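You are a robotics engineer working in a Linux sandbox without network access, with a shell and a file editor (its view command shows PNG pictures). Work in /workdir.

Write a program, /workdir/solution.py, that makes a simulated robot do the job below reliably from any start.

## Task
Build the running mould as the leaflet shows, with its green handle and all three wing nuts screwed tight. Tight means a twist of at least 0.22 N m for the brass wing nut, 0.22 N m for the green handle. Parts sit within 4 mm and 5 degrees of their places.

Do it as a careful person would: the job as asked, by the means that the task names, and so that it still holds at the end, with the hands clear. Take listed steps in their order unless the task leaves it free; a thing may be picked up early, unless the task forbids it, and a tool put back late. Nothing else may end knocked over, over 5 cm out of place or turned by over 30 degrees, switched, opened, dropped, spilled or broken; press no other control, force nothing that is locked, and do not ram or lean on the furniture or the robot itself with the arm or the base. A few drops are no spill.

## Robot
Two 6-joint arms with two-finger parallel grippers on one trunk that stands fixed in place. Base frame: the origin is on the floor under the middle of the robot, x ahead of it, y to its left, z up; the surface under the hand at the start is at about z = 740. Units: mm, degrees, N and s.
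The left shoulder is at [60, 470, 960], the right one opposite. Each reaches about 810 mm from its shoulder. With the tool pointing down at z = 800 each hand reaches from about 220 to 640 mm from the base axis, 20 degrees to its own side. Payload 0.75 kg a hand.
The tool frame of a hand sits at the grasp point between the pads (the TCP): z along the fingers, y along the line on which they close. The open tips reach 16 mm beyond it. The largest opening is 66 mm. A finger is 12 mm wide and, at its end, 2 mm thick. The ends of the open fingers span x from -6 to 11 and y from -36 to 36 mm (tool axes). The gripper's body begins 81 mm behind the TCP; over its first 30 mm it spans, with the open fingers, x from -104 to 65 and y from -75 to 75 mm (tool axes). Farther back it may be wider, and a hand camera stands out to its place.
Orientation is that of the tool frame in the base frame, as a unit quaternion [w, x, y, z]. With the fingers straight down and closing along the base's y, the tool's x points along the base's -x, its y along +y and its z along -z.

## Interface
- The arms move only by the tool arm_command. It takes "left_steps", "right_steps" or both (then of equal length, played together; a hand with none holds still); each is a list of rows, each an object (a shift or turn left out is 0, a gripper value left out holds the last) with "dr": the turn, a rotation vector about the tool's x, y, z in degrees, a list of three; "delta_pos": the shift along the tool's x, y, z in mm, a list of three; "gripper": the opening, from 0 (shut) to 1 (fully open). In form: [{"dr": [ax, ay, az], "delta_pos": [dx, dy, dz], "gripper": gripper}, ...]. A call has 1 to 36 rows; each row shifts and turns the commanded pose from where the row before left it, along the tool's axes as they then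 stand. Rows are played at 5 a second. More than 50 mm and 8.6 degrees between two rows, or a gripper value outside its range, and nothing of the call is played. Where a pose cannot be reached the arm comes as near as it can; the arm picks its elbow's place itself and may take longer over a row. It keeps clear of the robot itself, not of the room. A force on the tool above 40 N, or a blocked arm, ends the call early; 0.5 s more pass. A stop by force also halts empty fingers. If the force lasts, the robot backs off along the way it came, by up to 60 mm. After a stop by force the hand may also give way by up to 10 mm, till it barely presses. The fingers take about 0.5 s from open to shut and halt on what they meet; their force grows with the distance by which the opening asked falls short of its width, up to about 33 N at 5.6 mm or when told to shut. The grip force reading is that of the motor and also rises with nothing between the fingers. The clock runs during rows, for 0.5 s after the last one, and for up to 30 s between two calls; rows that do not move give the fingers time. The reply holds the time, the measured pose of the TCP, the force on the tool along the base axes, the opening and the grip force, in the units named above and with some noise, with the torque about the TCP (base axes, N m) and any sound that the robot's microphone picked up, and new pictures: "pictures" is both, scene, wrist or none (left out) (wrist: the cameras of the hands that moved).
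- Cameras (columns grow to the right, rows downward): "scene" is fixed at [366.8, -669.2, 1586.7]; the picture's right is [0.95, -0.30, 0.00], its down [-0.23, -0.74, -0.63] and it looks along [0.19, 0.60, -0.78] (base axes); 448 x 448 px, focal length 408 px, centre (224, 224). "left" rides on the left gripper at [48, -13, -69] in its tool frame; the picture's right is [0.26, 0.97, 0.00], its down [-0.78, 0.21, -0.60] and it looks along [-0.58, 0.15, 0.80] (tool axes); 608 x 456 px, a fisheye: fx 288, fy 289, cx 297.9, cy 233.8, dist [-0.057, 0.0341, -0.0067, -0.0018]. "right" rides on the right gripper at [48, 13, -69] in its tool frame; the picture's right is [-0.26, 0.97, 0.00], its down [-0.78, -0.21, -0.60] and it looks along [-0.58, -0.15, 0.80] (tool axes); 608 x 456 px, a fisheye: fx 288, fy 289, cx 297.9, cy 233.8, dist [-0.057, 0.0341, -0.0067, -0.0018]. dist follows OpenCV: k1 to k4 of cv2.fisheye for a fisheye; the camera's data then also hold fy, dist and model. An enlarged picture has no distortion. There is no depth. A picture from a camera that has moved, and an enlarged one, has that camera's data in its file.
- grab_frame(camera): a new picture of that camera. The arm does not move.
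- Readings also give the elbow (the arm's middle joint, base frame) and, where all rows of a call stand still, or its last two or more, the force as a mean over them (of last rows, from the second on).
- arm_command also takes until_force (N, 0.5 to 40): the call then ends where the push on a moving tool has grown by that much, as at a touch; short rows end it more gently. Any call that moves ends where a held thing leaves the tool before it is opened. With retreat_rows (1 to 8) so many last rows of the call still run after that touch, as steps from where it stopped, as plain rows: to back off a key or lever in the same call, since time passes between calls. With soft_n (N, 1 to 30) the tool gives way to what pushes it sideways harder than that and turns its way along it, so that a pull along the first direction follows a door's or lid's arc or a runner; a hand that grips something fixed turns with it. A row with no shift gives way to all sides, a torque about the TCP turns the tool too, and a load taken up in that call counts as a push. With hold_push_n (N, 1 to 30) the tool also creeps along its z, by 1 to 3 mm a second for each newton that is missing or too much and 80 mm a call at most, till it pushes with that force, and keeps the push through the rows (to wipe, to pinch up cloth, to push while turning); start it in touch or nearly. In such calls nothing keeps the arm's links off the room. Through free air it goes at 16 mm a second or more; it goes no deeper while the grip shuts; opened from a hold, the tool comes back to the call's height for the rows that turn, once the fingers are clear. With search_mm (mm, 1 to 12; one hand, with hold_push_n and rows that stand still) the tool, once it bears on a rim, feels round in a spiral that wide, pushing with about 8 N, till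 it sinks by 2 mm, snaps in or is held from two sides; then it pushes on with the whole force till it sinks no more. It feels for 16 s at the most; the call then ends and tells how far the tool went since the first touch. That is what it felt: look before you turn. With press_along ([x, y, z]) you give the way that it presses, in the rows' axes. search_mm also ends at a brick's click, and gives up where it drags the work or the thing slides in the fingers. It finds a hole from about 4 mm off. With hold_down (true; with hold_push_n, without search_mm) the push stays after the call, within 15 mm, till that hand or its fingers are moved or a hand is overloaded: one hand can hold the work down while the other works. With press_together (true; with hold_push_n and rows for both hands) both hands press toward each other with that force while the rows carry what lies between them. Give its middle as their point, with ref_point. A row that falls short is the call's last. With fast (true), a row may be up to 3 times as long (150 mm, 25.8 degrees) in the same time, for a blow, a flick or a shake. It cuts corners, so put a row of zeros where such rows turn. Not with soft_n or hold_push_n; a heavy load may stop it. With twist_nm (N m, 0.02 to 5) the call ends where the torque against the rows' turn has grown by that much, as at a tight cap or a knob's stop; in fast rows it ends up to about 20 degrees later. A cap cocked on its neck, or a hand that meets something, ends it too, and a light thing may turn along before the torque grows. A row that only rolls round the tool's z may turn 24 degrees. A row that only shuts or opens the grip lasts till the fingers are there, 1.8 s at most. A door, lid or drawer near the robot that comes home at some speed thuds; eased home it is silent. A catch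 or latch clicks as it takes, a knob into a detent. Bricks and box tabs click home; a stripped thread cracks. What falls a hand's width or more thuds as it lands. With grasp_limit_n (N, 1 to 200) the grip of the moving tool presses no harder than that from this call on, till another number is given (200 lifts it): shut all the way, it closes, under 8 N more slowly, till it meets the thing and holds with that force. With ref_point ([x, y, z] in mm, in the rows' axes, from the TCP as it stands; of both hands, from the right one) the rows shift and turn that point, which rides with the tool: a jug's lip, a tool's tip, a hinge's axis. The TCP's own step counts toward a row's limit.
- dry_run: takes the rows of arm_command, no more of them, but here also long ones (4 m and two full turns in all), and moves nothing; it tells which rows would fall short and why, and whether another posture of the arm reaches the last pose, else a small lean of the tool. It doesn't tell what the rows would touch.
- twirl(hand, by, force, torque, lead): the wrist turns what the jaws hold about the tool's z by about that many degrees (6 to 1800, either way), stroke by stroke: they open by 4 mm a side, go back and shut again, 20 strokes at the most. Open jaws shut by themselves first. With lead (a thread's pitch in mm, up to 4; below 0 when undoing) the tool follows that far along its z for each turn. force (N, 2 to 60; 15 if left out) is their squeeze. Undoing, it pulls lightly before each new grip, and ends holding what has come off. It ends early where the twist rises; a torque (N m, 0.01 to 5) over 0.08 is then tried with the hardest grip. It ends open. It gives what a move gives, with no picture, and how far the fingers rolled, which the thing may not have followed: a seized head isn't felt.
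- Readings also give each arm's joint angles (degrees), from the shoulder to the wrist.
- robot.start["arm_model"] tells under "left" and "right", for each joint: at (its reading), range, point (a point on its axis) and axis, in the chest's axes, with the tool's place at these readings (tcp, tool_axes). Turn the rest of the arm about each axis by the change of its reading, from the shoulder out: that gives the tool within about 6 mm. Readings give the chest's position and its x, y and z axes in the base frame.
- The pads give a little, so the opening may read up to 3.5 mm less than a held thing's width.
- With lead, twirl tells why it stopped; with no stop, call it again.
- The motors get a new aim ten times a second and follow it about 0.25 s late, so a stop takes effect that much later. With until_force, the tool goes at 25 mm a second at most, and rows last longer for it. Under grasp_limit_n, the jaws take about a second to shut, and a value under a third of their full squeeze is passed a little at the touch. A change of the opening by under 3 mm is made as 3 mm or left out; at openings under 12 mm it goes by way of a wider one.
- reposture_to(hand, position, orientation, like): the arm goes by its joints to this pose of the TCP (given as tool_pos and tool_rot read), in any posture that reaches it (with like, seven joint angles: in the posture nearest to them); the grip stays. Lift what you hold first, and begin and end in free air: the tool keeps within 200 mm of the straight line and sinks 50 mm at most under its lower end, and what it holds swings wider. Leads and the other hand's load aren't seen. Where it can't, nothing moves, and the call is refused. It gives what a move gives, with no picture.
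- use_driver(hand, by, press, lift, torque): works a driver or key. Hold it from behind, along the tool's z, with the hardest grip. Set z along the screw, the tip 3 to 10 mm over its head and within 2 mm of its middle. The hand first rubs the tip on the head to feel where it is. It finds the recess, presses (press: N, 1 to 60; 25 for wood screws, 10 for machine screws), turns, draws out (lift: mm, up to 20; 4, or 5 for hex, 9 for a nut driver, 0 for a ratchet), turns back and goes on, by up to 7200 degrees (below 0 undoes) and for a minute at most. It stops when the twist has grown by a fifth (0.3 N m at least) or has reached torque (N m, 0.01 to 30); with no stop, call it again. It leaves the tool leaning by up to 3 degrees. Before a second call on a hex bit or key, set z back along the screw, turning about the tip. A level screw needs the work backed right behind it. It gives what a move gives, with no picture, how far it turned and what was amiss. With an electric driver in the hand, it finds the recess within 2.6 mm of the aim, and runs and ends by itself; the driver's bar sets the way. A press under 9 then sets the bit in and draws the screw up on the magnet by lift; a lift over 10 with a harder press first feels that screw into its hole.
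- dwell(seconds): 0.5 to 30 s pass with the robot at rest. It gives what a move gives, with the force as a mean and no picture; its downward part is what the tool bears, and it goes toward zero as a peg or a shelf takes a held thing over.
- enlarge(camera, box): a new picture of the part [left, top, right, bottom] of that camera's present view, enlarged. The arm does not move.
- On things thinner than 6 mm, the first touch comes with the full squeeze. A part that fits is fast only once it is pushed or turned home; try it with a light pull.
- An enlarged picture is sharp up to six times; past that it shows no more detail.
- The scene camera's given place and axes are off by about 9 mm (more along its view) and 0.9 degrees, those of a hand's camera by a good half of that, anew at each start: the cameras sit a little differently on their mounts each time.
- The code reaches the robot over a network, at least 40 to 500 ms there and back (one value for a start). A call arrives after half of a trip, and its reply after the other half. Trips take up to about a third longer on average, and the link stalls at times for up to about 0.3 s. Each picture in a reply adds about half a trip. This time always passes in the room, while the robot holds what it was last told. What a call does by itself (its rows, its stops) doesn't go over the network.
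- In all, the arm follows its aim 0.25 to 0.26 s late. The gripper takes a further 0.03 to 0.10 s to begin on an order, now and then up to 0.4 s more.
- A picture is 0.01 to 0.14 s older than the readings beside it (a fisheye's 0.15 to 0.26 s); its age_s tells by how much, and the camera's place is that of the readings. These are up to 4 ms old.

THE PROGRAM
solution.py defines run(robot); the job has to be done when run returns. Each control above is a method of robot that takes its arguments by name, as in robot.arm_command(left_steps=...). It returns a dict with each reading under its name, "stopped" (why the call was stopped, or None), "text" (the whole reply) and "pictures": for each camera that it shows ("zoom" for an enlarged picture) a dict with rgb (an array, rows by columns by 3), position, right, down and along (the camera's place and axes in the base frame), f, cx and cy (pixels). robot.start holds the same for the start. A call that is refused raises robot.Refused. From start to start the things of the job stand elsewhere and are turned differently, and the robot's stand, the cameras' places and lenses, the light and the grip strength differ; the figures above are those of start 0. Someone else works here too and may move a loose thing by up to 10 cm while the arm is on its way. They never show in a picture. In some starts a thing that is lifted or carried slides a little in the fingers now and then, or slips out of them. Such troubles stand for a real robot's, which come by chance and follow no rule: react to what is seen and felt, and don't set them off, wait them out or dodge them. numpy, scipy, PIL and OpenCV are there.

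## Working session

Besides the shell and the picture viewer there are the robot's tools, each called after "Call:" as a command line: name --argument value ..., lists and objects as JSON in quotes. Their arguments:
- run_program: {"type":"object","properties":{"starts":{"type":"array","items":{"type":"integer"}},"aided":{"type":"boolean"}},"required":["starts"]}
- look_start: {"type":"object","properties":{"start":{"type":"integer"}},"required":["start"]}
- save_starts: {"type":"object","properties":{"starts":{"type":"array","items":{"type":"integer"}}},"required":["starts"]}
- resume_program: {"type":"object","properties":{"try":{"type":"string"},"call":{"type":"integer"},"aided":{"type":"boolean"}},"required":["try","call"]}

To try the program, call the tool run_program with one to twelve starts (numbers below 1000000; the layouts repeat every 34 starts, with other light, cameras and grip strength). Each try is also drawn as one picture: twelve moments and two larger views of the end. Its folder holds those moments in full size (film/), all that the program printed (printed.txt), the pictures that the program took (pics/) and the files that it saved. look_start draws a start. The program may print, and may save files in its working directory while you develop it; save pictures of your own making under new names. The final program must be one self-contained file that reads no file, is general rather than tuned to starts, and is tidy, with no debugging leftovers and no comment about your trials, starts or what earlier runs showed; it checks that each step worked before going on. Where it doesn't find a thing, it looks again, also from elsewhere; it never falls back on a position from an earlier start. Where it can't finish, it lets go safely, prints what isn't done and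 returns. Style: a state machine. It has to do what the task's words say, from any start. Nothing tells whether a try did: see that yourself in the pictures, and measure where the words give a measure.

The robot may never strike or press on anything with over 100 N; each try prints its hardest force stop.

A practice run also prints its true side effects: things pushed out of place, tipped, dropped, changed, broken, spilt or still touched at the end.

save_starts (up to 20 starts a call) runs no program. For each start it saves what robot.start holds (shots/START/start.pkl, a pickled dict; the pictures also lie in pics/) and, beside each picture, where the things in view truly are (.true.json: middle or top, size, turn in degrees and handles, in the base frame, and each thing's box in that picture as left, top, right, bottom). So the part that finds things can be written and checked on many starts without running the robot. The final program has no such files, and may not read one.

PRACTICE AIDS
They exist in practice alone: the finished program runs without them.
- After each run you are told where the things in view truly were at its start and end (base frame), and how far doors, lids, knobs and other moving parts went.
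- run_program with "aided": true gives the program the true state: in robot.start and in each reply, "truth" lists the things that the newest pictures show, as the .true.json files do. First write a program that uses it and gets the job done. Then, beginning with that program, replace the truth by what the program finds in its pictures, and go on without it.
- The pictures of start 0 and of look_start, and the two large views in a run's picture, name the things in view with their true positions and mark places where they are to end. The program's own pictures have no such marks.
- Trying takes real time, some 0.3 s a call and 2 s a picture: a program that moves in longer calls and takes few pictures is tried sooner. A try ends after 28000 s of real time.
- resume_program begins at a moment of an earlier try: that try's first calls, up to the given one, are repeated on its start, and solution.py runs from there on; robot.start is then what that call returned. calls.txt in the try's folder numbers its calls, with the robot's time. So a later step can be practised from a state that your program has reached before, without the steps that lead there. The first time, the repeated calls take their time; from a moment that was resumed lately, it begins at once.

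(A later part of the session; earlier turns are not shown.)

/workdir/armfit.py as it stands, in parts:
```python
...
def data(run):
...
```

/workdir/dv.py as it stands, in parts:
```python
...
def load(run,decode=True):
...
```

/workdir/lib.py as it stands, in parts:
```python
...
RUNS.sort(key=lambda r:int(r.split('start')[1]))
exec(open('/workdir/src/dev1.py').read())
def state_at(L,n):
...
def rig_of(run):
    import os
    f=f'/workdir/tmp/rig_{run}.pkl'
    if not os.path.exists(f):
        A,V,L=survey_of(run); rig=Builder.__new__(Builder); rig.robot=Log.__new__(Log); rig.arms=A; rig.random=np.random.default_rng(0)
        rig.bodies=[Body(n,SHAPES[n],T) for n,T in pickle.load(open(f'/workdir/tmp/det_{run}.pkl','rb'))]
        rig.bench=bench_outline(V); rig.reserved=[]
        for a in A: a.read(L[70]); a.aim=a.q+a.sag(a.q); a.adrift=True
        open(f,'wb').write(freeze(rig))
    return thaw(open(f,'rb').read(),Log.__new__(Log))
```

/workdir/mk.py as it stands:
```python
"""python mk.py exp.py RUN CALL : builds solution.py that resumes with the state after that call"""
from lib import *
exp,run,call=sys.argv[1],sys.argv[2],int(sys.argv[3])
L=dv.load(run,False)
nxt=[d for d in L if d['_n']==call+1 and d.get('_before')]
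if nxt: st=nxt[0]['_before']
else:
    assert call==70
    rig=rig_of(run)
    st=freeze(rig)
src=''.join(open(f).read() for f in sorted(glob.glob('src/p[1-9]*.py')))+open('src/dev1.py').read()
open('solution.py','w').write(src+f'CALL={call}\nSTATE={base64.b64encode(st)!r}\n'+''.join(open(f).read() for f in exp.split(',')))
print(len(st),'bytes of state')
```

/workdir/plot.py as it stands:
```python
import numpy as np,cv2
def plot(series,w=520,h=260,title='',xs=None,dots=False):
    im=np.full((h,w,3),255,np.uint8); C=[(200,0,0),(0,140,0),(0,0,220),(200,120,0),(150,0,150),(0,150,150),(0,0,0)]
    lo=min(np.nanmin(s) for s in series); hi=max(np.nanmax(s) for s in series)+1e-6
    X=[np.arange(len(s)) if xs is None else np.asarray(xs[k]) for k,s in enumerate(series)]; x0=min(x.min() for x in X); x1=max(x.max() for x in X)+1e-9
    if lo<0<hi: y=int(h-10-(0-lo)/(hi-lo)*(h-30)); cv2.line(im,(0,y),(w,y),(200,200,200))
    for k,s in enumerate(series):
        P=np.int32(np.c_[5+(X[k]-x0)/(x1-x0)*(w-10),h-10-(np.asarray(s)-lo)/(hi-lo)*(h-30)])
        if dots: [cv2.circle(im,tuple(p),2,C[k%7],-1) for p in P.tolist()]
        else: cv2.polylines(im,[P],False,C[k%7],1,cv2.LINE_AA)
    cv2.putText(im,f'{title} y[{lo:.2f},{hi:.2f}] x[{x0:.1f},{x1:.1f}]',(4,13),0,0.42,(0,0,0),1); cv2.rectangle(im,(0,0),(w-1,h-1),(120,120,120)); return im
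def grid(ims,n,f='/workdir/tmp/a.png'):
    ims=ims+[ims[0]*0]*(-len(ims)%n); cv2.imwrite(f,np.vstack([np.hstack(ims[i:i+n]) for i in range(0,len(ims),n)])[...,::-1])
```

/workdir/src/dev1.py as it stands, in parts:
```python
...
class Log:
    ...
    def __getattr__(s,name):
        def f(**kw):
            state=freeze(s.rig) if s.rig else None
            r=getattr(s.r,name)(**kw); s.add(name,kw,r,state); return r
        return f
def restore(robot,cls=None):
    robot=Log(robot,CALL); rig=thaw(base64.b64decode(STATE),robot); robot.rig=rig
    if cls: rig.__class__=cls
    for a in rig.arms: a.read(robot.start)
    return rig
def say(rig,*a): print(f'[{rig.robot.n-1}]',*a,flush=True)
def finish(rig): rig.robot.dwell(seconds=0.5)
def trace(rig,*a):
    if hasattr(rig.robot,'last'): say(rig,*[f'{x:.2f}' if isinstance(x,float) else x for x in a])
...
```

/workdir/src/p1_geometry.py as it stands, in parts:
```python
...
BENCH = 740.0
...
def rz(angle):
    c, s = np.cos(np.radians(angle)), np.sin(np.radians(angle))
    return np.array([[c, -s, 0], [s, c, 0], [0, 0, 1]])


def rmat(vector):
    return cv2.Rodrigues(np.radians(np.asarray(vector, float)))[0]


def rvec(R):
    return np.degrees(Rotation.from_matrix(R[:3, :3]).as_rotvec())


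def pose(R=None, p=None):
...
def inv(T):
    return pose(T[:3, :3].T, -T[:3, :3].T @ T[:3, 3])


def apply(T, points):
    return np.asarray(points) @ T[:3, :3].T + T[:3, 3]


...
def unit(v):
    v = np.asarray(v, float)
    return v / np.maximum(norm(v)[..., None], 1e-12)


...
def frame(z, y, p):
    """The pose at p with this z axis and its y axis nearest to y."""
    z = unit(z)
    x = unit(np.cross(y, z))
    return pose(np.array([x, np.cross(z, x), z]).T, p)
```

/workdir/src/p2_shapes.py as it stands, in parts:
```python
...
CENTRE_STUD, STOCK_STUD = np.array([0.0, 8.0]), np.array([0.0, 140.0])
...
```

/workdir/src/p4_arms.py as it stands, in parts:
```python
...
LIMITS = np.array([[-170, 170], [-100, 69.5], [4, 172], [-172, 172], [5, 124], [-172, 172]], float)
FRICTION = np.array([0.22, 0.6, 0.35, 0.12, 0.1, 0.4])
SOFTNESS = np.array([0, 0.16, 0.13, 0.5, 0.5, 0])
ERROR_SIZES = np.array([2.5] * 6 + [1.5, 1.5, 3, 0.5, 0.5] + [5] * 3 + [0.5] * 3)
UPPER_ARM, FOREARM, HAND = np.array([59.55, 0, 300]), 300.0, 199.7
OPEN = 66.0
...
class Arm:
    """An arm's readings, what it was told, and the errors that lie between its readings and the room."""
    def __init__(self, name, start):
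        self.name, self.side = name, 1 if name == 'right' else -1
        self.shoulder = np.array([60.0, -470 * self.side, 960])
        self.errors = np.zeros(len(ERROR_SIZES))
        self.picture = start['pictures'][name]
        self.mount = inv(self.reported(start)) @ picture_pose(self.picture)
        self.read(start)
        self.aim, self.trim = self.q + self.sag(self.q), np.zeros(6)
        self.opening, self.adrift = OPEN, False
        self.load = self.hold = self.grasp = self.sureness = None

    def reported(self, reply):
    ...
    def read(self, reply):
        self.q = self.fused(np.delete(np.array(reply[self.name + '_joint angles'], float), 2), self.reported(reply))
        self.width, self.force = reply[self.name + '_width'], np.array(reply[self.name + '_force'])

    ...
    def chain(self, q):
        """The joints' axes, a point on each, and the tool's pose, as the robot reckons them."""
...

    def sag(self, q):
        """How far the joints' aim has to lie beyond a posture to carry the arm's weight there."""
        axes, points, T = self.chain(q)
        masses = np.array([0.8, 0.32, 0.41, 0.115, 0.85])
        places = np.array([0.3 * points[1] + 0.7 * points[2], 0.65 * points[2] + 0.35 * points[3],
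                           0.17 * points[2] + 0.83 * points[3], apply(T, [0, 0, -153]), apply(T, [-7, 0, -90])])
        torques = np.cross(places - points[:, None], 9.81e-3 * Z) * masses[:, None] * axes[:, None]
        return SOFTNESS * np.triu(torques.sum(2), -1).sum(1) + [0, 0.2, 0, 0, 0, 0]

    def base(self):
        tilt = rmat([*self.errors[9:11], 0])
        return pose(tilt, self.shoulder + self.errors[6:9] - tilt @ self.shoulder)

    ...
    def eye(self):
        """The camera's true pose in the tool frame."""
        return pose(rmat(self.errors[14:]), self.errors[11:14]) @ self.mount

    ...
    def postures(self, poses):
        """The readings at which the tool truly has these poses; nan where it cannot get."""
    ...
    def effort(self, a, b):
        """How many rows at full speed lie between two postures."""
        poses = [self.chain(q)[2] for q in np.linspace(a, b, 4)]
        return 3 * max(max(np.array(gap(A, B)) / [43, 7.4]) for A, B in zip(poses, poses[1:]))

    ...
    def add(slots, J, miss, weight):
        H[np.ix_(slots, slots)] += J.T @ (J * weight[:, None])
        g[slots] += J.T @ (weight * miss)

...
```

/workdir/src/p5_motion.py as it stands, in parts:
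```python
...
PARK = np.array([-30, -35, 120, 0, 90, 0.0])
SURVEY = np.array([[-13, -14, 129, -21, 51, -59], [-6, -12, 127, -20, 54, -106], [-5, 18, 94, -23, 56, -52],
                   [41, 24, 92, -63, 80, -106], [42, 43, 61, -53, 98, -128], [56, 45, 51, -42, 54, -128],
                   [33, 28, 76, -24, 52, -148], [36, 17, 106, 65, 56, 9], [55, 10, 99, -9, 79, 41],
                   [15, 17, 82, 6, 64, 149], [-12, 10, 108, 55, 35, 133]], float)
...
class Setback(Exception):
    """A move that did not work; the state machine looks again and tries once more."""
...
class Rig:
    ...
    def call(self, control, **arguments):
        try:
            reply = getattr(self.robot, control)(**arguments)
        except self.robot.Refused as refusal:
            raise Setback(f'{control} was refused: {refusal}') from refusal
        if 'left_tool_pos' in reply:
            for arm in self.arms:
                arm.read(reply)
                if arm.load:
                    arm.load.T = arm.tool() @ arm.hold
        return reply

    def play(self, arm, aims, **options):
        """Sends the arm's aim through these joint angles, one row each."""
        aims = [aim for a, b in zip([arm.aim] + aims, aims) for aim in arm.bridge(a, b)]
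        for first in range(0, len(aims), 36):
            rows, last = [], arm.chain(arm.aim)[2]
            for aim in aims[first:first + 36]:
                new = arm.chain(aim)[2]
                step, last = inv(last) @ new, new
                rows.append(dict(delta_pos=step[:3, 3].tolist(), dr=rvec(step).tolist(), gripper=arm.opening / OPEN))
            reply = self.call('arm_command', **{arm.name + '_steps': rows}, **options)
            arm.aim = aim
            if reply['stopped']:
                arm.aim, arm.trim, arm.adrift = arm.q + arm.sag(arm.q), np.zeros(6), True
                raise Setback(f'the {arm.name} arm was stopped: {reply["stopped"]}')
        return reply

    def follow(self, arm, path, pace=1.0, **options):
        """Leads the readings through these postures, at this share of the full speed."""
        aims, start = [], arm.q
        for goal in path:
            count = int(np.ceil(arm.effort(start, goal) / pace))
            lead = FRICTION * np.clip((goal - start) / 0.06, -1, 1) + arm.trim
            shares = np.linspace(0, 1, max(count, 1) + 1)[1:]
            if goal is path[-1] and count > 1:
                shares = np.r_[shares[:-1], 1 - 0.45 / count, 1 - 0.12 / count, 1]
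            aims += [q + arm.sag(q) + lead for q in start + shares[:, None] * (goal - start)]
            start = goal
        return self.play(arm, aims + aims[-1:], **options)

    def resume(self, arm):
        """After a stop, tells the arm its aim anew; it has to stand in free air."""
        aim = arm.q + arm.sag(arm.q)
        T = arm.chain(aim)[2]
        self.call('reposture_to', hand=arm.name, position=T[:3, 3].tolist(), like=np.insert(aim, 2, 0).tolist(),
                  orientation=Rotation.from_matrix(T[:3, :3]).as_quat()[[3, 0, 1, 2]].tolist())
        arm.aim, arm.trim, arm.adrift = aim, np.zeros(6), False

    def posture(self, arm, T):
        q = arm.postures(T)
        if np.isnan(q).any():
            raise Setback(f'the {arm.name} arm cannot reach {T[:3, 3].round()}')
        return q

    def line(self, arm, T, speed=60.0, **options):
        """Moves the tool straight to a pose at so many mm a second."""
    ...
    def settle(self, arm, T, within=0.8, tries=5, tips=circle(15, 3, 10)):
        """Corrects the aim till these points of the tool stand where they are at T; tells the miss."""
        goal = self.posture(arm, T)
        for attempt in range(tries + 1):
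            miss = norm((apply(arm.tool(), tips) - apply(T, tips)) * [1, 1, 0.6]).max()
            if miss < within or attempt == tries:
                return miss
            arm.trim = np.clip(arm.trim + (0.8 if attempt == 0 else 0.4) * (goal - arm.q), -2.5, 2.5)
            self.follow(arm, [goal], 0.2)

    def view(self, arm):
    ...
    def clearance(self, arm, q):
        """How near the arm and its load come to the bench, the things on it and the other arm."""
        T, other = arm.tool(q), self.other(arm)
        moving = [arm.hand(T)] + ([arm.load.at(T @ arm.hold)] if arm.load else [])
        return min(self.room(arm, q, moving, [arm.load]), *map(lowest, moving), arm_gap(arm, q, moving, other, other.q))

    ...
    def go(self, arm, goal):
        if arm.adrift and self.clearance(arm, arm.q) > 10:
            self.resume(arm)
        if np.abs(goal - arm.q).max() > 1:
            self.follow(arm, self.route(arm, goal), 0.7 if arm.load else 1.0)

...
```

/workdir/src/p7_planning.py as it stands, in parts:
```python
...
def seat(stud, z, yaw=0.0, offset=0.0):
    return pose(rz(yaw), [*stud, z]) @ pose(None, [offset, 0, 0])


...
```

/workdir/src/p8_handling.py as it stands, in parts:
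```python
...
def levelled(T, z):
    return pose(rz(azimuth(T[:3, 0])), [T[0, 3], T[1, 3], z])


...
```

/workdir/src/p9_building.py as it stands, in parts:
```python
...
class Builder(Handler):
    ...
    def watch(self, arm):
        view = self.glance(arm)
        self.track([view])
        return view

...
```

```bash
cd /workdir; export OMP_NUM_THREADS=1; cat > src/x2.py <<'E'
def run(robot):
    rig=restore(robot,Builder); arm=rig.arms[1]; rig.resume(arm); rng=np.random.default_rng(1); out=[]
    def rec(tag,*a): out.append((tag,arm.aim.copy(),arm.q.copy(),arm.force.copy(),a))
    n=0
    while n<45:
        r=rng.uniform(300,720); az=rng.uniform(-10,70); p=arm.shoulder+[r*np.cos(np.radians(az)),r*np.sin(np.radians(az)),0]; p[2]=rng.uniform(900,940)
        o=unit((p-arm.shoulder)*[1,1,0]); z=unit(-Z+o*rng.uniform(-.2,1.0)+np.cross(Z,o)*rng.normal()*.3)
        q=arm.postures(frame(z,rz(rng.uniform(0,360))@X,p))
        if np.isnan(q).any() or p[0]>650 or rig.clearance(arm,q)<35 or abs(q[5])>160 or abs(q[3])>110 or q[4]<20: continue
        n+=1; rig.go(arm,q); s=rng.choice([-1,1],6); c=q+arm.sag(q)
        rig.play(arm,[c-3*s,c-3*s]+list(np.linspace(c-3*s,c,4)[1:])+[c]); rec('a',s)
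        rig.play(arm,[c+3*s,c+3*s]+list(np.linspace(c+3*s,c,13)[1:])+[c]); rec('b',-s)
    T=frame(-Z,Y,[430,-120,900]); q=arm.postures(T); rig.go(arm,q)
    for size in (0.001,0.01,0.03,0.1,0.3):
        for i in range(10):
            rig.call('arm_command',right_steps=[dict(delta_pos=[0,0,size*(-1)**i])]); rec('tiny',size)
    for size in (0.001,0.01,0.1,1):
        for i in range(10):
            rig.call('arm_command',right_steps=[dict(dr=[0,0,size*(-1)**i])]); rec('roll',size)
    for i in range(10):
        rig.call('arm_command',right_steps=[dict(delta_pos=[0,0,0.3*(-1)**k]) for k in range(20)]); rec('many',20)
    for i in range(6):
        r=rig.call('arm_command',right_steps=[{}],hold_push_n=3); rec('push',r['t'],r['text'][:400])
    pickle.dump(out,open('id.pkl','wb'))
E
python mk.py src/x2.py 009_start0 70
```

```text
4265 bytes of state
```

Call:
resume_program --try "009_start0" --call 70 --aided true

```text
start 0: the program ran to its end; ended at 774 s after 246 calls; force stops 0; side effects: none; picture: runs/022_start0/film.png
truly, at the start (base frame, mm): mould slipper middle [542.0, 8.0, 791.0], turned -57.0 degrees; mould stock middle [481.0, 213.0, 791.0], turned -78.0 degrees; zinc template middle [455.0, 308.0, 789.0], turned -93.0 degrees; red brace middle [476.0, -281.0, 746.0], turned 84.0 degrees; red brace middle [578.0, -306.0, 746.0], turned 95.0 degrees; green handle middle [621.0, -153.0, 757.0], turned 7.0 degrees; brass wing nut middle [362.0, 53.0, 748.0], turned -103.0 degrees; brass wing nut middle [365.0, -423.0, 748.0], turned -66.0 degrees; brass wing nut middle [673.0, -384.0, 748.0], turned -175.0 degrees; template rest middle [456.0, 308.0, 781.0], turned -93.0 degrees
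truly, at the end (base frame, mm): mould slipper middle [542.0, 8.0, 791.0], turned -57.0 degrees; mould stock middle [481.0, 213.0, 791.0], turned -78.0 degrees; zinc template middle [455.0, 308.0, 789.0], turned -93.0 degrees; red brace middle [476.0, -281.0, 746.0], turned 84.0 degrees; red brace middle [578.0, -306.0, 746.0], turned 95.0 degrees; green handle middle [621.0, -153.0, 757.0], turned 7.0 degrees; brass wing nut middle [362.0, 53.0, 748.0], turned -103.0 degrees; brass wing nut middle [365.0, -423.0, 748.0], turned -66.0 degrees; brass wing nut middle [673.0, -384.0, 748.0], turned -175.0 degrees; leaflet middle [816.0, -55.0, 873.0], turned -79.0 degrees; template rest middle [456.0, 308.0, 781.0], turned -93.0 degrees
```

```bash
cd /workdir; export OMP_NUM_THREADS=1; python - <<'E'
from lib import *
from plot import *
O=pickle.load(open('runs/022_start0/id.pkl','rb')); st=dv.load('009_start0')[0]; a=Arm('right',st)
S=[o for o in O if o[0] in 'ab']; e=np.array([o[1]-o[2] for o in S]); s=np.array([o[4][0] for o in S]); g=np.array([a.sag(o[2])-[0,.2,0,0,0,0] for o in S]); b=np.array([o[0]=='b' for o in S])
ims=[]
for j in range(6):
    A=np.c_[np.ones(len(g)),g[:,j],s[:,j],s[:,j]*np.abs(g[:,j]),s[:,j]*b]; c=np.linalg.lstsq(A,e[:,j],rcond=None)[0]; r=e[:,j]-A@c
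    print(j+1,'const,grav,band,band*|grav|,slow',c,'res %.2f'%r.std(),'g range',g[:,j].min().round(2),g[:,j].max().round(2))
    x=g[:,j] if 0<j<5 else np.arange(len(g))*1.0
    ims.append(plot([e[s[:,j]==w,j] for w in (1,-1)],780,230,f'J{j+1}',[x[s[:,j]==w] for w in (1,-1)],True))
grid(ims,2)
for tag in ('tiny','roll','many'):
    for size in sorted({o[4][0] for o in O if o[0]==tag}):
        X_=[o for o in O if o[0]==tag and o[4][0]==size]; print(tag,size,np.std([o[2] for o in X_],0),np.std([a.chain(o[2])[2][:3,3] for o in X_],0))
for o in O:
    if o[0]=='push': print(a.chain(o[2])[2][:3,3],o[3],o[4][0])
print(o[4][1])
E
```

```text
1 const,grav,band,band*|grav|,slow [-0.   -0.    0.21  0.    0.06] res 0.17 g range 0.0 0.0
2 const,grav,band,band*|grav|,slow [-0.15  0.7   0.17  0.44 -0.08] res 0.22 g range -1.64 -0.42
3 const,grav,band,band*|grav|,slow [-0.23  1.18  0.12  0.52  0.06] res 0.38 g range -0.59 -0.43
4 const,grav,band,band*|grav|,slow [-0.08 -0.09  0.15  0.77 -0.14] res 0.33 g range -0.22 0.22
5 const,grav,band,band*|grav|,slow [0.29 0.91 0.02 0.57 0.06] res 0.26 g range -0.33 0.14
6 const,grav,band,band*|grav|,slow [-0.06  0.    0.27  0.   -0.09] res 0.47 g range 0.0 0.0
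tiny 0.001 [0.02 0.04 0.06 0.03 0.01 0.01] [0.22 0.13 0.05]
tiny 0.01 [0.02 0.03 0.03 0.01 0.01 0.02] [0.19 0.06 0.12]
tiny 0.03 [0.01 0.02 0.01 0.01 0.   0.  ] [0.09 0.04 0.11]
tiny 0.1 [0.   0.03 0.04 0.   0.01 0.  ] [0.13 0.06 0.07]
tiny 0.3 [0.01 0.01 0.   0.   0.01 0.02] [0.04 0.04 0.14]
roll 0.001 [0.01 0.03 0.02 0.   0.01 0.  ] [0.08 0.03 0.12]
roll 0.01 [0.   0.01 0.   0.   0.01 0.  ] [0.   0.   0.09]
roll 0.1 [0.01 0.02 0.03 0.01 0.05 0.  ] [0.13 0.07 0.22]
roll 1 [0.02 0.02 0.08 0.09 0.15 0.13] [0.46 0.49 0.34]
many 20 [0.02 0.01 0.01 0.03 0.06 0.04] [0.15 0.18 0.05]
[ 427.91 -126.97  897.65] [1.5 1.  0.7] 769.2
[ 428.15 -126.85  897.55] [-0.7  0.   1.4] 770.2
[ 428.48 -126.6   896.94] [1.3 2.3 0.9] 771.2
[ 428.56 -126.52  896.27] [1.5 1.8 1.7] 772.1
[ 429.07 -126.18  895.51] [1.  0.7 1.4] 773.1
[ 428.56 -126.69  893.75] [1.9 1.6 1.6] 774.1
t: 774.1
left_tool_pos: [224.9, 566.4, 1068.1]
left_tool_rot: [0.044, -0.258, 0.965, 0.014]
left_force: [0.4, -0.6, 0.3]
left_wrist_torque: [-0.01, -0.01, 0.0]
left_width: 65.9
left_grip_force: 0.0
left_joint angles: [-30.0, -35.6, 0.0, 120.2, -0.3, 90.1, -0.1]
left_elbow: [-49.1, 406.9, 1238.9]
right_tool_pos: [428.5, -126.7, 893.7]
right_tool_rot: [-0.004, 0.001, 1.0, -0.011]
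right_force: [1.9, 
```

View /workdir/tmp/a.png

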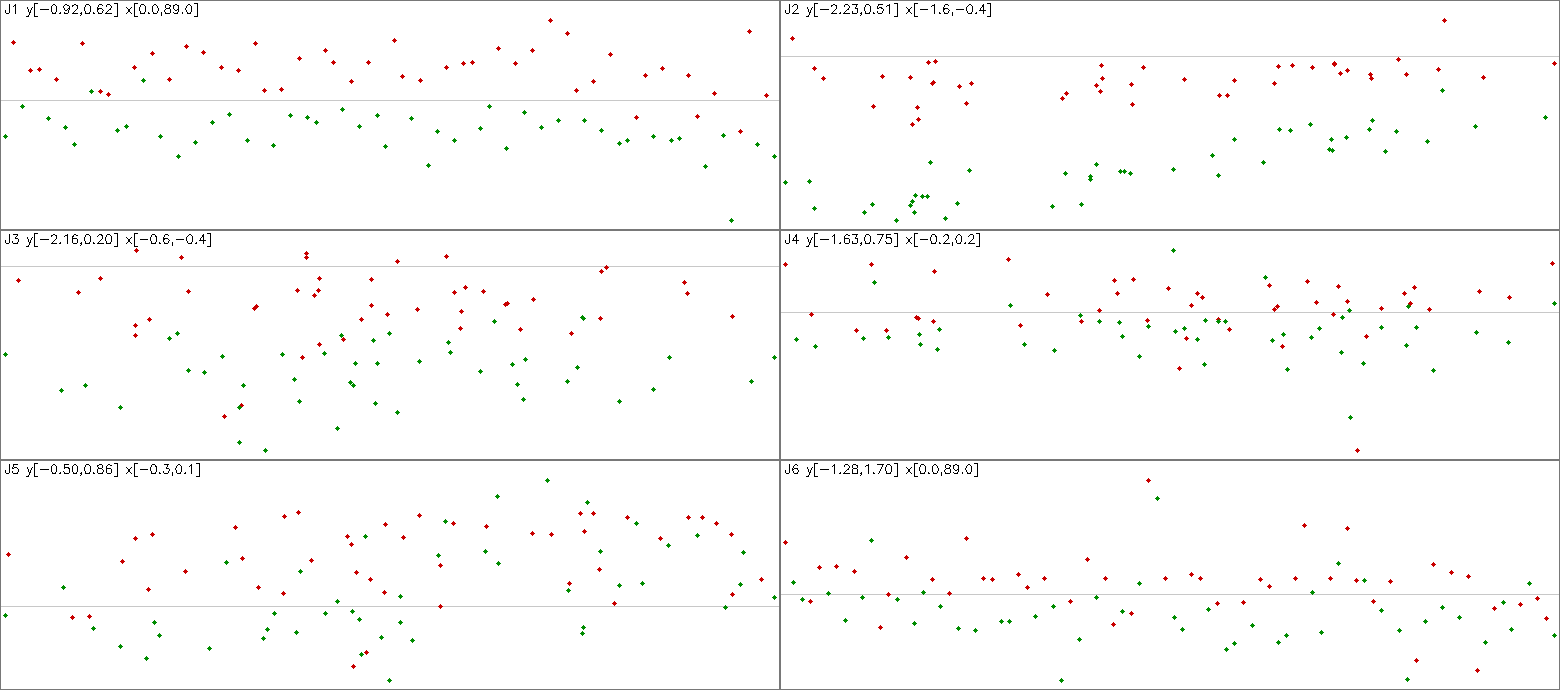

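```bash
cd /workdir; export OMP_NUM_THREADS=1; python - <<'E'
from lib import *
O=pickle.load(open('runs/022_start0/id.pkl','rb')); st=dv.load('009_start0')[0]; a=Arm('right',st)
X_=[o for o in O if o[0] in('tiny','roll','many')]; q0=X_[0][2]
for o in X_[48:50]+X_[76:100]: print(o[0],o[4],o[2]-q0,o[3])
L=dv.load('008_start0'); Q=[]
o=pickle.load(open('/workdir/runs/008_start0/fine.pkl','rb'))
for i,d in enumerate(L[-64:-30]): a.read(d); print(round(o[320+i][1][5]-o[-1][1][5],2),a.q-o[-1][1],a.force)
E
```

```text
tiny (0.3,) [-0.18  0.41 -0.5   0.1   0.06 -0.2 ] [-1.6 -1.7  0.1]
tiny (0.3,) [-0.18  0.41 -0.5   0.1   0.06 -0.2 ] [-2.  -0.5  0.5]
roll (0.1,) [-0.21  0.57 -0.59  0.08 -0.   -0.21] [1.8 2.3 1.4]
roll (0.1,) [-0.23  0.6  -0.6   0.11 -0.   -0.22] [2.9 3.2 1. ]
roll (0.1,) [-0.23  0.58 -0.54  0.11 -0.03 -0.22] [-0.3 -0.5  0.3]
roll (0.1,) [-0.24  0.57 -0.53  0.11 -0.02 -0.23] [-0.6 -0.4  0.1]
roll (1,) [-0.24  0.55 -0.42  0.07 -0.41  0.47] [3.9 2.7 0.3]
roll (1,) [-0.25  0.54 -0.41  0.09 -0.19  0.25] [-0.8  1.1  0. ]
roll (1,) [-0.24  0.56 -0.28  0.01 -0.54  0.37] [3.6 2.6 0.2]
roll (1,) [-0.2   0.59 -0.3  -0.04 -0.13  0.29] [ 0.  -1.1 -0.1]
roll (1,) [-0.23  0.57 -0.28 -0.01 -0.24  0.48] [ 1.3 -0.1  0.4]
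roll (1,) [-0.22  0.56 -0.3   0.18 -0.24  0.2 ] [2.3 2.5 0.5]
roll (1,) [-0.22  0.53 -0.19  0.1  -0.53  0.42] [3.6 3.6 0.6]
roll (1,) [-0.2   0.53 -0.21  0.04 -0.25  0.07] [ 3.2  2.9 -0.1]
roll (1,) [-0.2   0.53 -0.18 -0.04 -0.22  0.29] [-2.7 -2.5 -0.2]
roll (1,) [-0.22  0.52 -0.27 -0.14 -0.09  0.18] [0.6 0.9 0.5]
many (20,) [-0.22  0.53 -0.3  -0.11 -0.13  0.18] [-2.  -0.1 -0.3]
many (20,) [-0.18  0.54 -0.31 -0.14 -0.23  0.15] [2.4 0.3 0.4]
many (20,) [-0.19  0.52 -0.29 -0.15 -0.12  0.14] [-2.  -3.  -0.3]
many (20,) [-0.19  0.52 -0.29 -0.14 -0.31  0.14] [ 2.2  2.1 -0.1]
many (20,) [-0.18  0.54 -0.3  -0.13 -0.22  0.09] [-0.9  1.2  0.6]
many (20,) [-0.16  0.53 -0.31 -0.21 -0.13  0.11] [-0.5 -0.8  0.1]
many (20,) [-0.15  0.52 -0.3  -0.2  -0.25  0.11] [ 2.3  1.5 -0.3]
many (20,) [-0.16  0.52 -0.29 -0.18 -0.22  0.11] [-0.3  0.2 -1.2]
many (20,) [-0.15  0.52 -0.3  -0.21 -0.12  0.11] [ 0.1 -1.2 -0.4]
many (20,) [-0.16  0.52 -0.29 -0.18 -0.22  0.  ] [0.5 0.3 0.4]
0.12 [-0.31  0.74  0.78 -0.08 -0.21 -0.24] [-1.   0.1  0.3]
0.24 [-0.31  0.74  0.78 -0.08 -0.21 -0.24] [-1.1 -0.2  0.2]
0.36 [-0.31  0.74  0.78 -0.08 -0.21 -0.24] [-0.3 -0.3  0.5]
0.48 [-0.33  0.74  0.76 -0.1  -0.02 -0.14] [-1.6 -1.9  1. ]
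0.6 [-0.32  0.74  0.75 -0.1  -0.03 -0.14] [-0.8 -1.6  0.3]
0.72 [-0.32  0.74  0.75 -0.1  -0.03 -0.14] [-0.2 -1.7  0.5]
0.84 [-0.34  0.74  0.75 -0.07 -0.05 -0.15] [-1.2 -1.4 -0.5]
0.96 [-0.34  0.77  0.7  -0.06  0.19 -0.15] [-2.3 -1.6 -0.5]
1.08 [-0.34  0.78  0.7  -0.1   0.21  0.24] [-2.1 -2.2 -0.6]
1.2 [-0.34  0.78  0.68 -0.1   0.21  0.34] [-0.7 -1.8  0.2]
1.32 [-0.35  0.77  0.68 -0.06  0.19  0.34] [-1.  -1.1 -0.7]
1.44 [-0.35  0.76  0.7   0.1   0.18  0.73] [ 0.6  0.6 -0.8]
1.56 [-0.36  0.76  0.7   0.17  0.18  0.77] [-0.1 -0.6  0. ]
1.68 [-0.36  0.76  0.7   0.17  0.11  0.76] [-1.4 -1.1 -0.2]
1.8 [-0.37  0.75  0.71  0.18  0.06  0.76] [-1.8 -1.2  0.8]
1.92 [-0.37  0.75  0.71  0.18  0.06  0.76] [ 0.4 -0.4  0. ]
1.8 [-0.37  0.75  0.7   0.18  0.06  0.76] [-0.5 -0.3  0.4]
1.68 [-0.37  0.79  0.66  0.18  0.06  0.76] [ 0.4 -0.4  0.1]
1.56 [-0.37  0.8   0.66  0.18  0.06  0.76] [ 0.6  0.9 -0.3]
1.44 [-0.39  0.79  0.67  0.2   0.06  0.8 ] [ 0.1 -0.1  0.8]
1.32 [-0.37  0.79  0.65 -0.09  0.07  0.8 ] [-0.3  0.8 -0.2]
1.2 [-0.37  0.79  0.67 -0.1   0.13  0.8 ] [-1.1 -1.3 -0.9]
1.08 [-0.37  0.78  0.66 -0.09  0.08  0.8 ] [-0.3 -0.8  1.8]
0.96 [-0.38  0.79  0.65  0.12 -0.01  0.76] [0.1 0.8 0.1]
0.84 [-0.38  0.79  0.65  0.12 -0.01  0.76] [-0.2  0.6  0.7]
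0.72 [-0.36  0.8   0.67 -0.19 -0.03  0.77] [-1.1 -1.  -0.2]
0.6 [-0.37  0.81  0.64  0.01 -0.22  0.47] [1.9 1.7 0.5]
0.48 [-0.35  0.81  0.64 -0.   -0.22  0.43] [-0.4  0.4  0.6]
0.36 [-0.36  0.81  0.64  0.03 -0.05  0.15] [-1.8 -1.7 -0.2]
0.24 [-0.36  0.81  0.67  0.02  0.01  0.15] [-0.5  0.3  0.5]
0.12 [-0.37  0.82  0.65  0.03  0.06  0.08] [-0.1  0.1  0.7]
0.0 [-0.37  0.8   0.67  0.   -0.02  0.09] [0.6 1.3 0. ]
-0.12 [-0.38  0.82  0.67  0.03 -0.    0.08] [0.1 0.3 1.6]
-0.24 [-0.36  0.81  0.67  0.01 -0.05 -0.38] [-1.1  0.2 -0.4]
```

```bash
cd /workdir; export OMP_NUM_THREADS=1; cat > src/x2.py <<'E'
def run(robot):
    rig=restore(robot,Builder); arm=rig.arms[1]; rig.resume(arm); rng=np.random.default_rng(1); out=[]
    def rec(tag,*a): out.append((tag,arm.aim.copy(),arm.q.copy(),arm.force.copy(),a))
    T=frame(-Z,Y,[430,-120,900]); q=arm.postures(T); rig.go(arm,q); c=q+arm.sag(q); s=np.array([1,1,1,1,1,1.])
    for i in range(25):
        rig.play(arm,[c-3*s,c-3*s]+list(np.linspace(c-3*s,c,4)[1:])+[c]*3); rec('coarse')
        rig.call('arm_command',right_steps=[dict(delta_pos=[0,0,0.01]),dict(delta_pos=[0,0,-0.01]),{},{},{}]); rec('cleared')
    for i in range(25):
        rig.play(arm,[c-3*s,c-3*s]+[c-3*s*0.6**k for k in range(1,14)]+[c]*3); rec('eased')
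    for i in range(25):
        rig.play(arm,[c-3*s,c-3*s]+[c-3*s*0.6**k for k in range(1,3)]+list(np.linspace(c-s,c,28))+[c]*3); rec('crawl')
    for size in (0.03,0.1,0.3,1):
        for i in range(14):
            rig.call('arm_command',right_steps=[dict(delta_pos=[0,0,size]),dict(delta_pos=[0,0,-size]),{},{},{}]); rec(f'tiny{size}')
    pickle.dump(out,open('id.pkl','wb'))
E
python mk.py src/x2.py 009_start0 70
```

```text
4265 bytes of state
```

Call:
resume_program --try "009_start0" --call 70 --aided true

```text
start 0: the program ran to its end; ended at 667 s after 158 calls; force stops 0; side effects: none; picture: runs/023_start0/film.png
truly, at the start (base frame, mm): mould slipper middle [542.0, 8.0, 791.0], turned -57.0 degrees; mould stock middle [481.0, 213.0, 791.0], turned -78.0 degrees; zinc template middle [455.0, 308.0, 789.0], turned -93.0 degrees; red brace middle [476.0, -281.0, 746.0], turned 84.0 degrees; red brace middle [578.0, -306.0, 746.0], turned 95.0 degrees; green handle middle [621.0, -153.0, 757.0], turned 7.0 degrees; brass wing nut middle [362.0, 53.0, 748.0], turned -103.0 degrees; brass wing nut middle [365.0, -423.0, 748.0], turned -66.0 degrees; brass wing nut middle [673.0, -384.0, 748.0], turned -175.0 degrees; template rest middle [456.0, 308.0, 781.0], turned -93.0 degrees
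truly, at the end (base frame, mm): mould slipper middle [542.0, 8.0, 791.0], turned -57.0 degrees; mould stock middle [481.0, 213.0, 791.0], turned -78.0 degrees; zinc template middle [455.0, 308.0, 789.0], turned -93.0 degrees; red brace middle [476.0, -281.0, 746.0], turned 84.0 degrees; red brace middle [578.0, -306.0, 746.0], turned 95.0 degrees; green handle middle [621.0, -153.0, 757.0], turned 7.0 degrees; brass wing nut middle [362.0, 53.0, 748.0], turned -103.0 degrees; brass wing nut middle [365.0, -423.0, 748.0], turned -66.0 degrees; brass wing nut middle [673.0, -384.0, 748.0], turned -175.0 degrees; leaflet middle [816.0, -55.0, 873.0], turned -79.0 degrees
```

```bash
cd /workdir; export OMP_NUM_THREADS=1; python - <<'E'
from lib import *
O=pickle.load(open(sorted(glob.glob('runs/*/id.pkl'))[-1],'rb')); st=dv.load('009_start0')[0]; a=Arm('right',st)
for tag in dict.fromkeys(o[0] for o in O):
    X_=[o for o in O if o[0]==tag]; P=np.array([a.chain(o[2])[2][:3,3] for o in X_])
    print(f'{tag:9}',np.mean([o[1]-o[2] for o in X_],0),'sd',np.std([o[2] for o in X_],0),'tcp',P.std(0),'F',np.std([o[3] for o in X_],0),'stepF',np.diff([o[3] for o in X_],axis=0).std(0)/1.41)
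print(np.std([b[2]-a[2] for a,b in zip(O[:50:2],O[1:50:2])],0),np.std([b[3]-a[3] for a,b in zip(O[:50:2],O[1:50:2])],0))
E
```

```text
coarse    [ 0.19 -0.59  0.    0.13 -0.28  0.4 ] sd [0.08 0.18 0.37 0.12 0.34 0.14] tcp [0.76 0.75 0.96] F [0.82 1.2  0.61] stepF [0.88 1.18 0.74]
cleared   [ 0.18 -0.62 -0.03  0.12 -0.29  0.38] sd [0.09 0.17 0.36 0.11 0.34 0.15] tcp [0.77 0.76 0.91] F [1.14 1.   0.57] stepF [1.06 1.06 0.54]
eased     [ 0.24 -0.7  -0.2   0.07 -0.36  0.49] sd [0.07 0.08 0.17 0.07 0.14 0.19] tcp [0.71 0.46 0.95] F [1.74 1.35 0.64] stepF [1.46 1.25 0.68]
crawl     [-0.14  1.03 -2.25 -0.4  -1.76 -0.49] sd [0.22 0.95 1.02 0.23 0.84 0.7 ] tcp [6.74 2.88 3.39] F [1.4 1.3 0.7] stepF [1.72 1.57 0.77]
tiny0.03  [-0.65  2.54 -4.16 -0.75 -2.99 -1.83] sd [0.05 0.07 0.07 0.01 0.02 0.05] tcp [0.58 0.09 0.85] F [0.47 0.36 0.39] stepF [0.27 0.27 0.47]
tiny0.1   [-0.73  2.37 -4.22 -0.84 -3.06 -1.85] sd [0.01 0.04 0.01 0.04 0.04 0.01] tcp [0.2  0.09 0.24] F [1.05 0.75 0.43] stepF [0.93 0.6  0.48]
tiny0.3   [-0.78  2.3  -4.2  -0.86 -3.13 -1.91] sd [0.01 0.03 0.02 0.01 0.04 0.03] tcp [0.14 0.05 0.14] F [1.42 1.46 0.56] stepF [1.19 1.16 0.5 ]
tiny1     [-0.8   2.25 -4.24 -0.86 -3.07 -1.93] sd [0.01 0.01 0.03 0.02 0.07 0.  ] tcp [0.19 0.18 0.13] F [1.37 1.45 0.56] stepF [1.07 1.17 0.53]
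[0.01 0.03 0.03 0.04 0.05 0.05] [0.98 1.12 0.76]
```

```bash
cd /workdir; export OMP_NUM_THREADS=1; python - <<'E'
from lib import *
from plot import *
O=pickle.load(open('runs/023_start0/id.pkl','rb')); st=dv.load('009_start0')[0]; a=Arm('right',st)
T0=a.chain(O[0][2])[2]; D=np.array([np.r_[(inv(T0)@a.chain(o[2])[2])[:3,3],rvec(inv(T0)@a.chain(o[2])[2])] for o in O])
grid([plot(list(D[:,:3].T),780,300,'pos'),plot(list(D[:,3:].T),780,300,'rot')],2)
print('per rep',(D[99]-D[75])/24, 'coarse',(D[48]-D[0])/24,'eased',(D[74]-D[50])/24)
L=dv.load('023_start0',False); C=[d for d in L if d['_name']=='arm_command']
for name,d in (('crawl',C[-60]),('eased',C[-90]),('coarse',C[-120] if len(C[-120]['_kw']['right_steps'])>5 else C[-121])):
    rows=d['_kw']['right_steps']; print(name,len(rows),[np.r_[r['delta_pos'],r['dr']].round(3).tolist() for r in rows[8:9]])
    for qp,qr in ((.1,.1),(.1,.01),(.01,.01),(1e-6,.1),(.1,1e-6),(0.2,0.05)):
        T=np.eye(4)
        for r in rows: T=T@pose(rmat(np.round(np.array(r['dr'])/qr)*qr),np.round(np.array(r['delta_pos'])/qp)*qp)
        print('  ',qp,qr,T[:3,3],rvec(T))
E
```

```text
per rep [ 0.92 -0.4  -0.48  0.06  0.1   0.06] coarse [-0.04 -0.02 -0.06  0.03  0.02  0.01] eased [ 0.07 -0.06  0.07  0.01  0.02 -0.03]
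crawl 36 [[0.567, 0.123, 0.511, 0.046, 0.107, 0.007]]
   0.1 0.1 [ 0.93 -0.27 -0.38] [-1.3  -0.2  -0.23]
   0.1 0.01 [ 0.96 -0.44 -0.38] [0.07 0.11 0.07]
   0.01 0.01 [ 0.03 -0.02 -0.07] [0.07 0.11 0.07]
   1e-06 0.1 [-0.02  0.16 -0.02] [-1.3  -0.2  -0.23]
   0.1 1e-06 [ 0.95 -0.43 -0.36] [-0. -0. -0.]
   0.2 0.05 [1.1  1.96 2.51] [ 0.06 -0.1  -0.2 ]
eased 19 [[1.406, 0.282, 1.289, 0.123, 0.266, 0.018]]
   0.1 0.1 [0.04 0.06 0.09] [-0.2  -0.1  -0.11]
   0.1 0.01 [ 0.06 -0.    0.09] [ 0.    0.01 -0.01]
   0.01 0.01 [ 0.01 -0.   -0.02] [ 0.    0.01 -0.01]
   1e-06 0.1 [-0.01  0.05 -0.01] [-0.2  -0.1  -0.11]
   0.1 1e-06 [0.05 0.01 0.1 ] [-0. -0. -0.]
   0.2 0.05 [ 0.29 -0.59 -0.23] [-0.05  0.   -0.  ]
coarse 9 [[0.0, 0.0, 0.0, 0.0, 0.0, 0.0]]
   0.1 0.1 [ 0.04  0.08 -0.1 ] [-0.01  0.1   0.09]
   0.1 0.01 [ 0.01 -0.01 -0.05] [ 0.01  0.01 -0.  ]
   0.01 0.01 [ 0.01 -0.01 -0.01] [ 0.01  0.01 -0.  ]
   1e-06 0.1 [ 0.03  0.07 -0.05] [-0.01  0.1   0.09]
   0.1 1e-06 [ 0.    0.   -0.04] [-0.  0. -0.]
   0.2 0.05 [ 0.01 -0.11  0.04] [ 0.05 -0.    0.  ]
```

View /workdir/tmp/a.png

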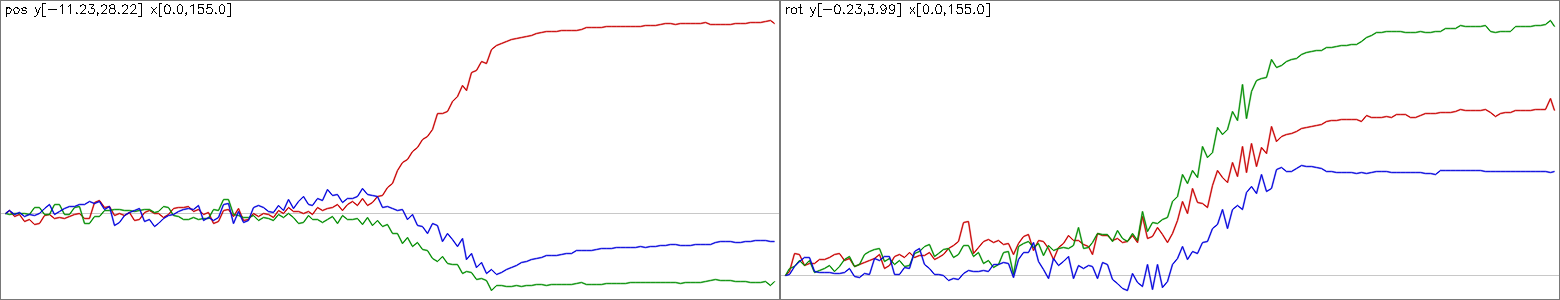

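```bash
cd /workdir; export OMP_NUM_THREADS=1; cat > jfit.py <<'E'
from lib import *
st=dv.load('009_start0')[0]; a=Arm('right',st)
L=dv.load('022_start0',False); O=[o for o in pickle.load(open('runs/022_start0/id.pkl','rb')) if o[0] in 'ab']; data=[]
for d in L:
    if d['_name']=='reposture_to':
        w,x,y,z=d['_kw']['orientation']; T=pose(Rotation.from_quat([x,y,z,w]).as_matrix(),d['_kw']['position'])
    elif d['_name']=='arm_command':
        for r in d['_kw']['right_steps']: T=T@pose(rmat(np.round(r.get('dr',[0,0,0]),2)),np.round(r.get('delta_pos',[0,0,0]),1))
        a.read(d)
        for o in O:
            if np.abs(o[2]-a.q).max()<0.01: data.append((a.postures(T),a.q,o[4][0],1.0))
print(len(data),np.std([d[0]-o[1] for d,o in zip(data,O)],0))
R=pickle.load(open('tmp/jb.pkl','rb'))
for i in range(11):
    e=np.mean([r[2] for r in R[i::11]],0); data.append((SURVEY[i]+e,SURVEY[i],R[i][3],3.0))
aim,q,s,w=(np.array([d[i] for d in data]) for i in range(4)); e=aim-q
def torques(q):
    ax,pt,T=a.chain(q); places=np.array([pt[2],pt[3],T[:3,3],apply(T,[-30,0,-90])])
    first=[3,3,6,6]; first=[2,3,6,6]
    return np.array([[ (np.cross(p-pt[j],9.81e-3*Z)@ax[j])*(j<f) for p,f in zip(places,first)] for j in range(6)])
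G=np.array([torques(x) for x in q])
from scipy.optimize import least_squares
def model(p):
    m=np.r_[p[0],p[1],p[2],0.85]; tau=G@m; soft=np.r_[0,p[3:7],0]; return tau*soft+p[7:13]+s*(p[13:19]+p[19]*np.abs(tau*soft)),tau
def res(p): return np.r_[((e-model(p)[0])*w[:,None]*(s!=0)/[.12,.16,.27,.21,.19,.25]).ravel(),p[7:13]/0.05]
r=least_squares(res,np.r_[.5,.5,0,.16,.13,.5,.5,np.zeros(6),.25,.2,.2,.1,.05,.3,.4],loss='soft_l1',f_scale=2); p=r.x
print('mass',p[:3],'soft',p[3:7].round(3).tolist(),'off',p[7:13],'band',p[13:19],'eta',p[19]); print('res',np.std((e-model(p)[0])[w==1],0),'survey',((e-model(p)[0])*(s!=0))[w>1].std(0)); print(model(p)[1].min(0),model(p)[1].max(0))
E
python jfit.py
```

```text
90 [0.1  0.2  0.35 0.22 0.19 0.3 ]
mass [0.81 1.09 0.1 ] soft [0.107, 0.099, 0.4, 0.291] off [ 0.01  0.01 -0.    0.01 -0.01  0.  ] band [0.26 0.13 0.13 0.08 0.07 0.29] eta 0.47970086610821117
res [0.13 0.13 0.19 0.26 0.21 0.33] survey [0.04 0.04 0.1  0.08 0.05 0.1 ]
[  0.   -13.57  -6.42  -0.79  -0.91  -0.18] [ 0.   -3.82 -4.59  0.65  0.44  0.14]
```

```bash
cd /workdir; export OMP_NUM_THREADS=1
python - <<'E'
s=open('src/p4_arms.py').read()
s=s.replace("""FRICTION = np.array([0.22, 0.6, 0.35, 0.12, 0.1, 0.4])
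SOFTNESS = np.array([0, 0.16, 0.13, 0.5, 0.5, 0])
""","""FRICTION, LOAD_FRICTION = np.array([0.26, 0.13, 0.13, 0.08, 0.07, 0.29]), 0.48
SOFTNESS = np.array([0, 0.107, 0.099, 0.4, 0.29, 0])
MASSES = dict(slipper=0.22, stock=0.12, template=0.1, brace=0.04, nut=0.015, handle=0.02)
""")
a=s.index("    def sag("); b=s.index("    def base(")
s=s[:a]+'''    def aim_for(self, q, way=0):
        """The aim that brings the soft joints to a posture against weight and friction, each moving this way."""
        axes, points, T = self.chain(q)
        weights = [(0.81, points[2], 2), (1.09, points[3], 3), (0.95, apply(T, [-27, 0, -80]), 6)]
        if self.load:
            weights.append((MASSES[self.load.name], apply(T @ self.hold, self.load.shape.centre), 6))
        sag = SOFTNESS * sum(mass * (np.cross(place - points, 9.81e-3 * Z) * axes).sum(1) * (np.arange(6) < joints)
                             for mass, place, joints in weights)
        return q + sag + way * (FRICTION + LOAD_FRICTION * np.abs(sag))

    def told(self, aim):
        self.aim, self.sent = aim, self.chain(aim)[2]

    def row(self, aim):
        """The row that takes the arm's aim there; what the robot rounds off is made up in the next."""
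        step = inv(self.sent) @ self.chain(aim)[2]
        moving = np.r_[[(aim != self.aim)[:5].any()] * 5, (aim != self.aim).any()]
        shift, turn = np.split(np.r_[step[:3, 3].round(1), rvec(step).round(2)] * moving, 2)
        self.aim, self.sent = aim, self.sent @ pose(rmat(turn), shift)
        return dict(delta_pos=shift.tolist(), dr=turn.tolist(), gripper=self.opening / OPEN)

'''+s[b:]
s=s.replace("""        self.aim, self.trim = self.q + self.sag(self.q), np.zeros(6)
        self.opening, self.adrift = OPEN, False
        self.load = self.hold = self.grasp = self.sureness = None
""","""        self.opening, self.adrift = OPEN, True
        self.load = self.hold = self.grasp = self.sureness = None
        self.told(self.aim_for(self.q))
""")
open('src/p4_arms.py','w').write(s)
s=open('src/p5_motion.py').read()
a=s.index("        for first in range(0, len(aims), 36):"); b=s.index("    def posture(")
s=s[:a]+'''        for first in range(0, len(aims), 36):
            adrift, arm.adrift = arm.adrift, True
            try:
                reply = self.call('arm_command', **{arm.name + '_steps': [arm.row(aim) for aim in aims[first:first + 36]]}, **options)
                if reply['stopped']:
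                    raise Setback(f'the {arm.name} arm was stopped: {reply["stopped"]}')
            except Setback:
                arm.told(arm.aim_for(arm.q))
                raise
            arm.adrift = adrift
        return reply

    def follow(self, arm, path, pace=1.0, bias=0, **options):
        """Leads the readings through these postures, at this share of the full speed."""
        aims, start = [], arm.q
        for goal in path:
            count = int(np.ceil(arm.effort(start, goal) / pace))
            way = np.clip((goal - start) / 0.06, -1, 1)
            shares = np.linspace(0, 1, max(count, 1) + 1)[1:]
            if goal is path[-1] and count > 1:
                shares = np.r_[shares[:-1], 1 - 0.45 / count, 1 - 0.12 / count, 1]
            aims += [arm.aim_for(q, way) + bias for q in start + shares[:, None] * (goal - start)]
            start = goal
        return self.play(arm, aims + aims[-1:], **options)

    def resume(self, arm):
        """Tells the arm its aim anew, as after a stop; it has to stand in free air."""
        arm.told(arm.aim_for(arm.q))
        self.call('reposture_to', hand=arm.name, position=arm.sent[:3, 3].tolist(), like=np.insert(arm.aim, 2, 0).tolist(),
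                  orientation=Rotation.from_matrix(arm.sent[:3, :3]).as_quat()[[3, 0, 1, 2]].tolist())
        arm.adrift = False

'''+s[b:]
s=s.replace("""        goal = self.posture(arm, T)
        for attempt in range(tries + 1):""","""        goal, bias = self.posture(arm, T), 0
        for attempt in range(tries + 1):""")
s=s.replace("""            arm.trim = np.clip(arm.trim + (0.8 if attempt == 0 else 0.4) * (goal - arm.q), -2.5, 2.5)
            self.follow(arm, [goal], 0.2)
""","""            self.follow(arm, [goal], 0.2, bias)
            bias = bias + 0.4 * (goal - arm.q)
""")
s=s.replace("""        for arm in self.arms:
            self.follow(arm, [PARK])
        for arm in self.arms:
            for q in SURVEY:""","""        for arm in self.arms:
            self.go(arm, PARK)
        for arm in self.arms:
            for q in SURVEY:""")
open('src/p5_motion.py','w').write(s)
s=open('src/dev1.py').read()
s=s.replace("    for a in rig.arms: a.read(robot.start)\n","""    for a in rig.arms:
        a.read(robot.start)
        if not hasattr(a,'sent'): a.told(a.aim); a.adrift=True
        elif a.adrift and hasattr(a,'was'): a.aim,a.sent,a.adrift=a.was
""")
s=s.replace("            r=getattr(s.r,name)(**kw); s.add(name,kw,r,state); return r\n","""            r=getattr(s.r,name)(**kw); s.add(name,kw,r,state)
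            for a in s.rig.arms if s.rig else []:
                if a.name+'_steps' in kw or kw.get('hand')==a.name: a.was=(a.aim,a.sent,bool(r.get('stopped')))
            return r
""")
open('src/dev1.py','w').write(s)
s=open('lib.py').read()
s=s.replace("a.aim=a.q+a.sag(a.q); a.adrift=True","a.told(a.aim_for(a.q)); a.adrift=True")
open('lib.py','w').write(s)
E
rm tmp/rig_*
cat > src/x2.py <<'E'
def run(robot):
    rig=restore(robot,Builder); arm=rig.arms[0]; S=rig.slipper; b=arm.load; rig.resume(arm)
    seat_=lambda: levelled(S.T,BENCH)@seat(CENTRE_STUD,0)
    def tool(h,off=0): return seat_()@pose(None,h*Z+off)@inv(arm.hold)
    def where(): return apply(inv(seat_())@b.T,[0,0,18])-[0,0,18]
    for off in (4*X,-3*Y,2*X,-2*X,2*Y,X,-Y,0*X):
        rig.line(arm,tool(69,off)); rig.watch(arm); s=f'{off} above {where()}'; stall=0
        for i in range(9):
            h=where()[2]; rig.follow(arm,[rig.posture(arm,tool(h-2.5-stall,off))],0.1); w=where(); s+=f' {w.round(1)}'
            stall=stall+1 if h-w[2]<1 else 0
            if stall>1 or w[2]<52: break
        say(rig,s,arm.force); rig.watch(arm); say(rig,'seen',where())
        rig.line(arm,tool(69,where()*[1,1,0]),20)
    finish(rig)
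E
python mk.py src/x2.py 021_start0 126
```

```text
4569 bytes of state
```

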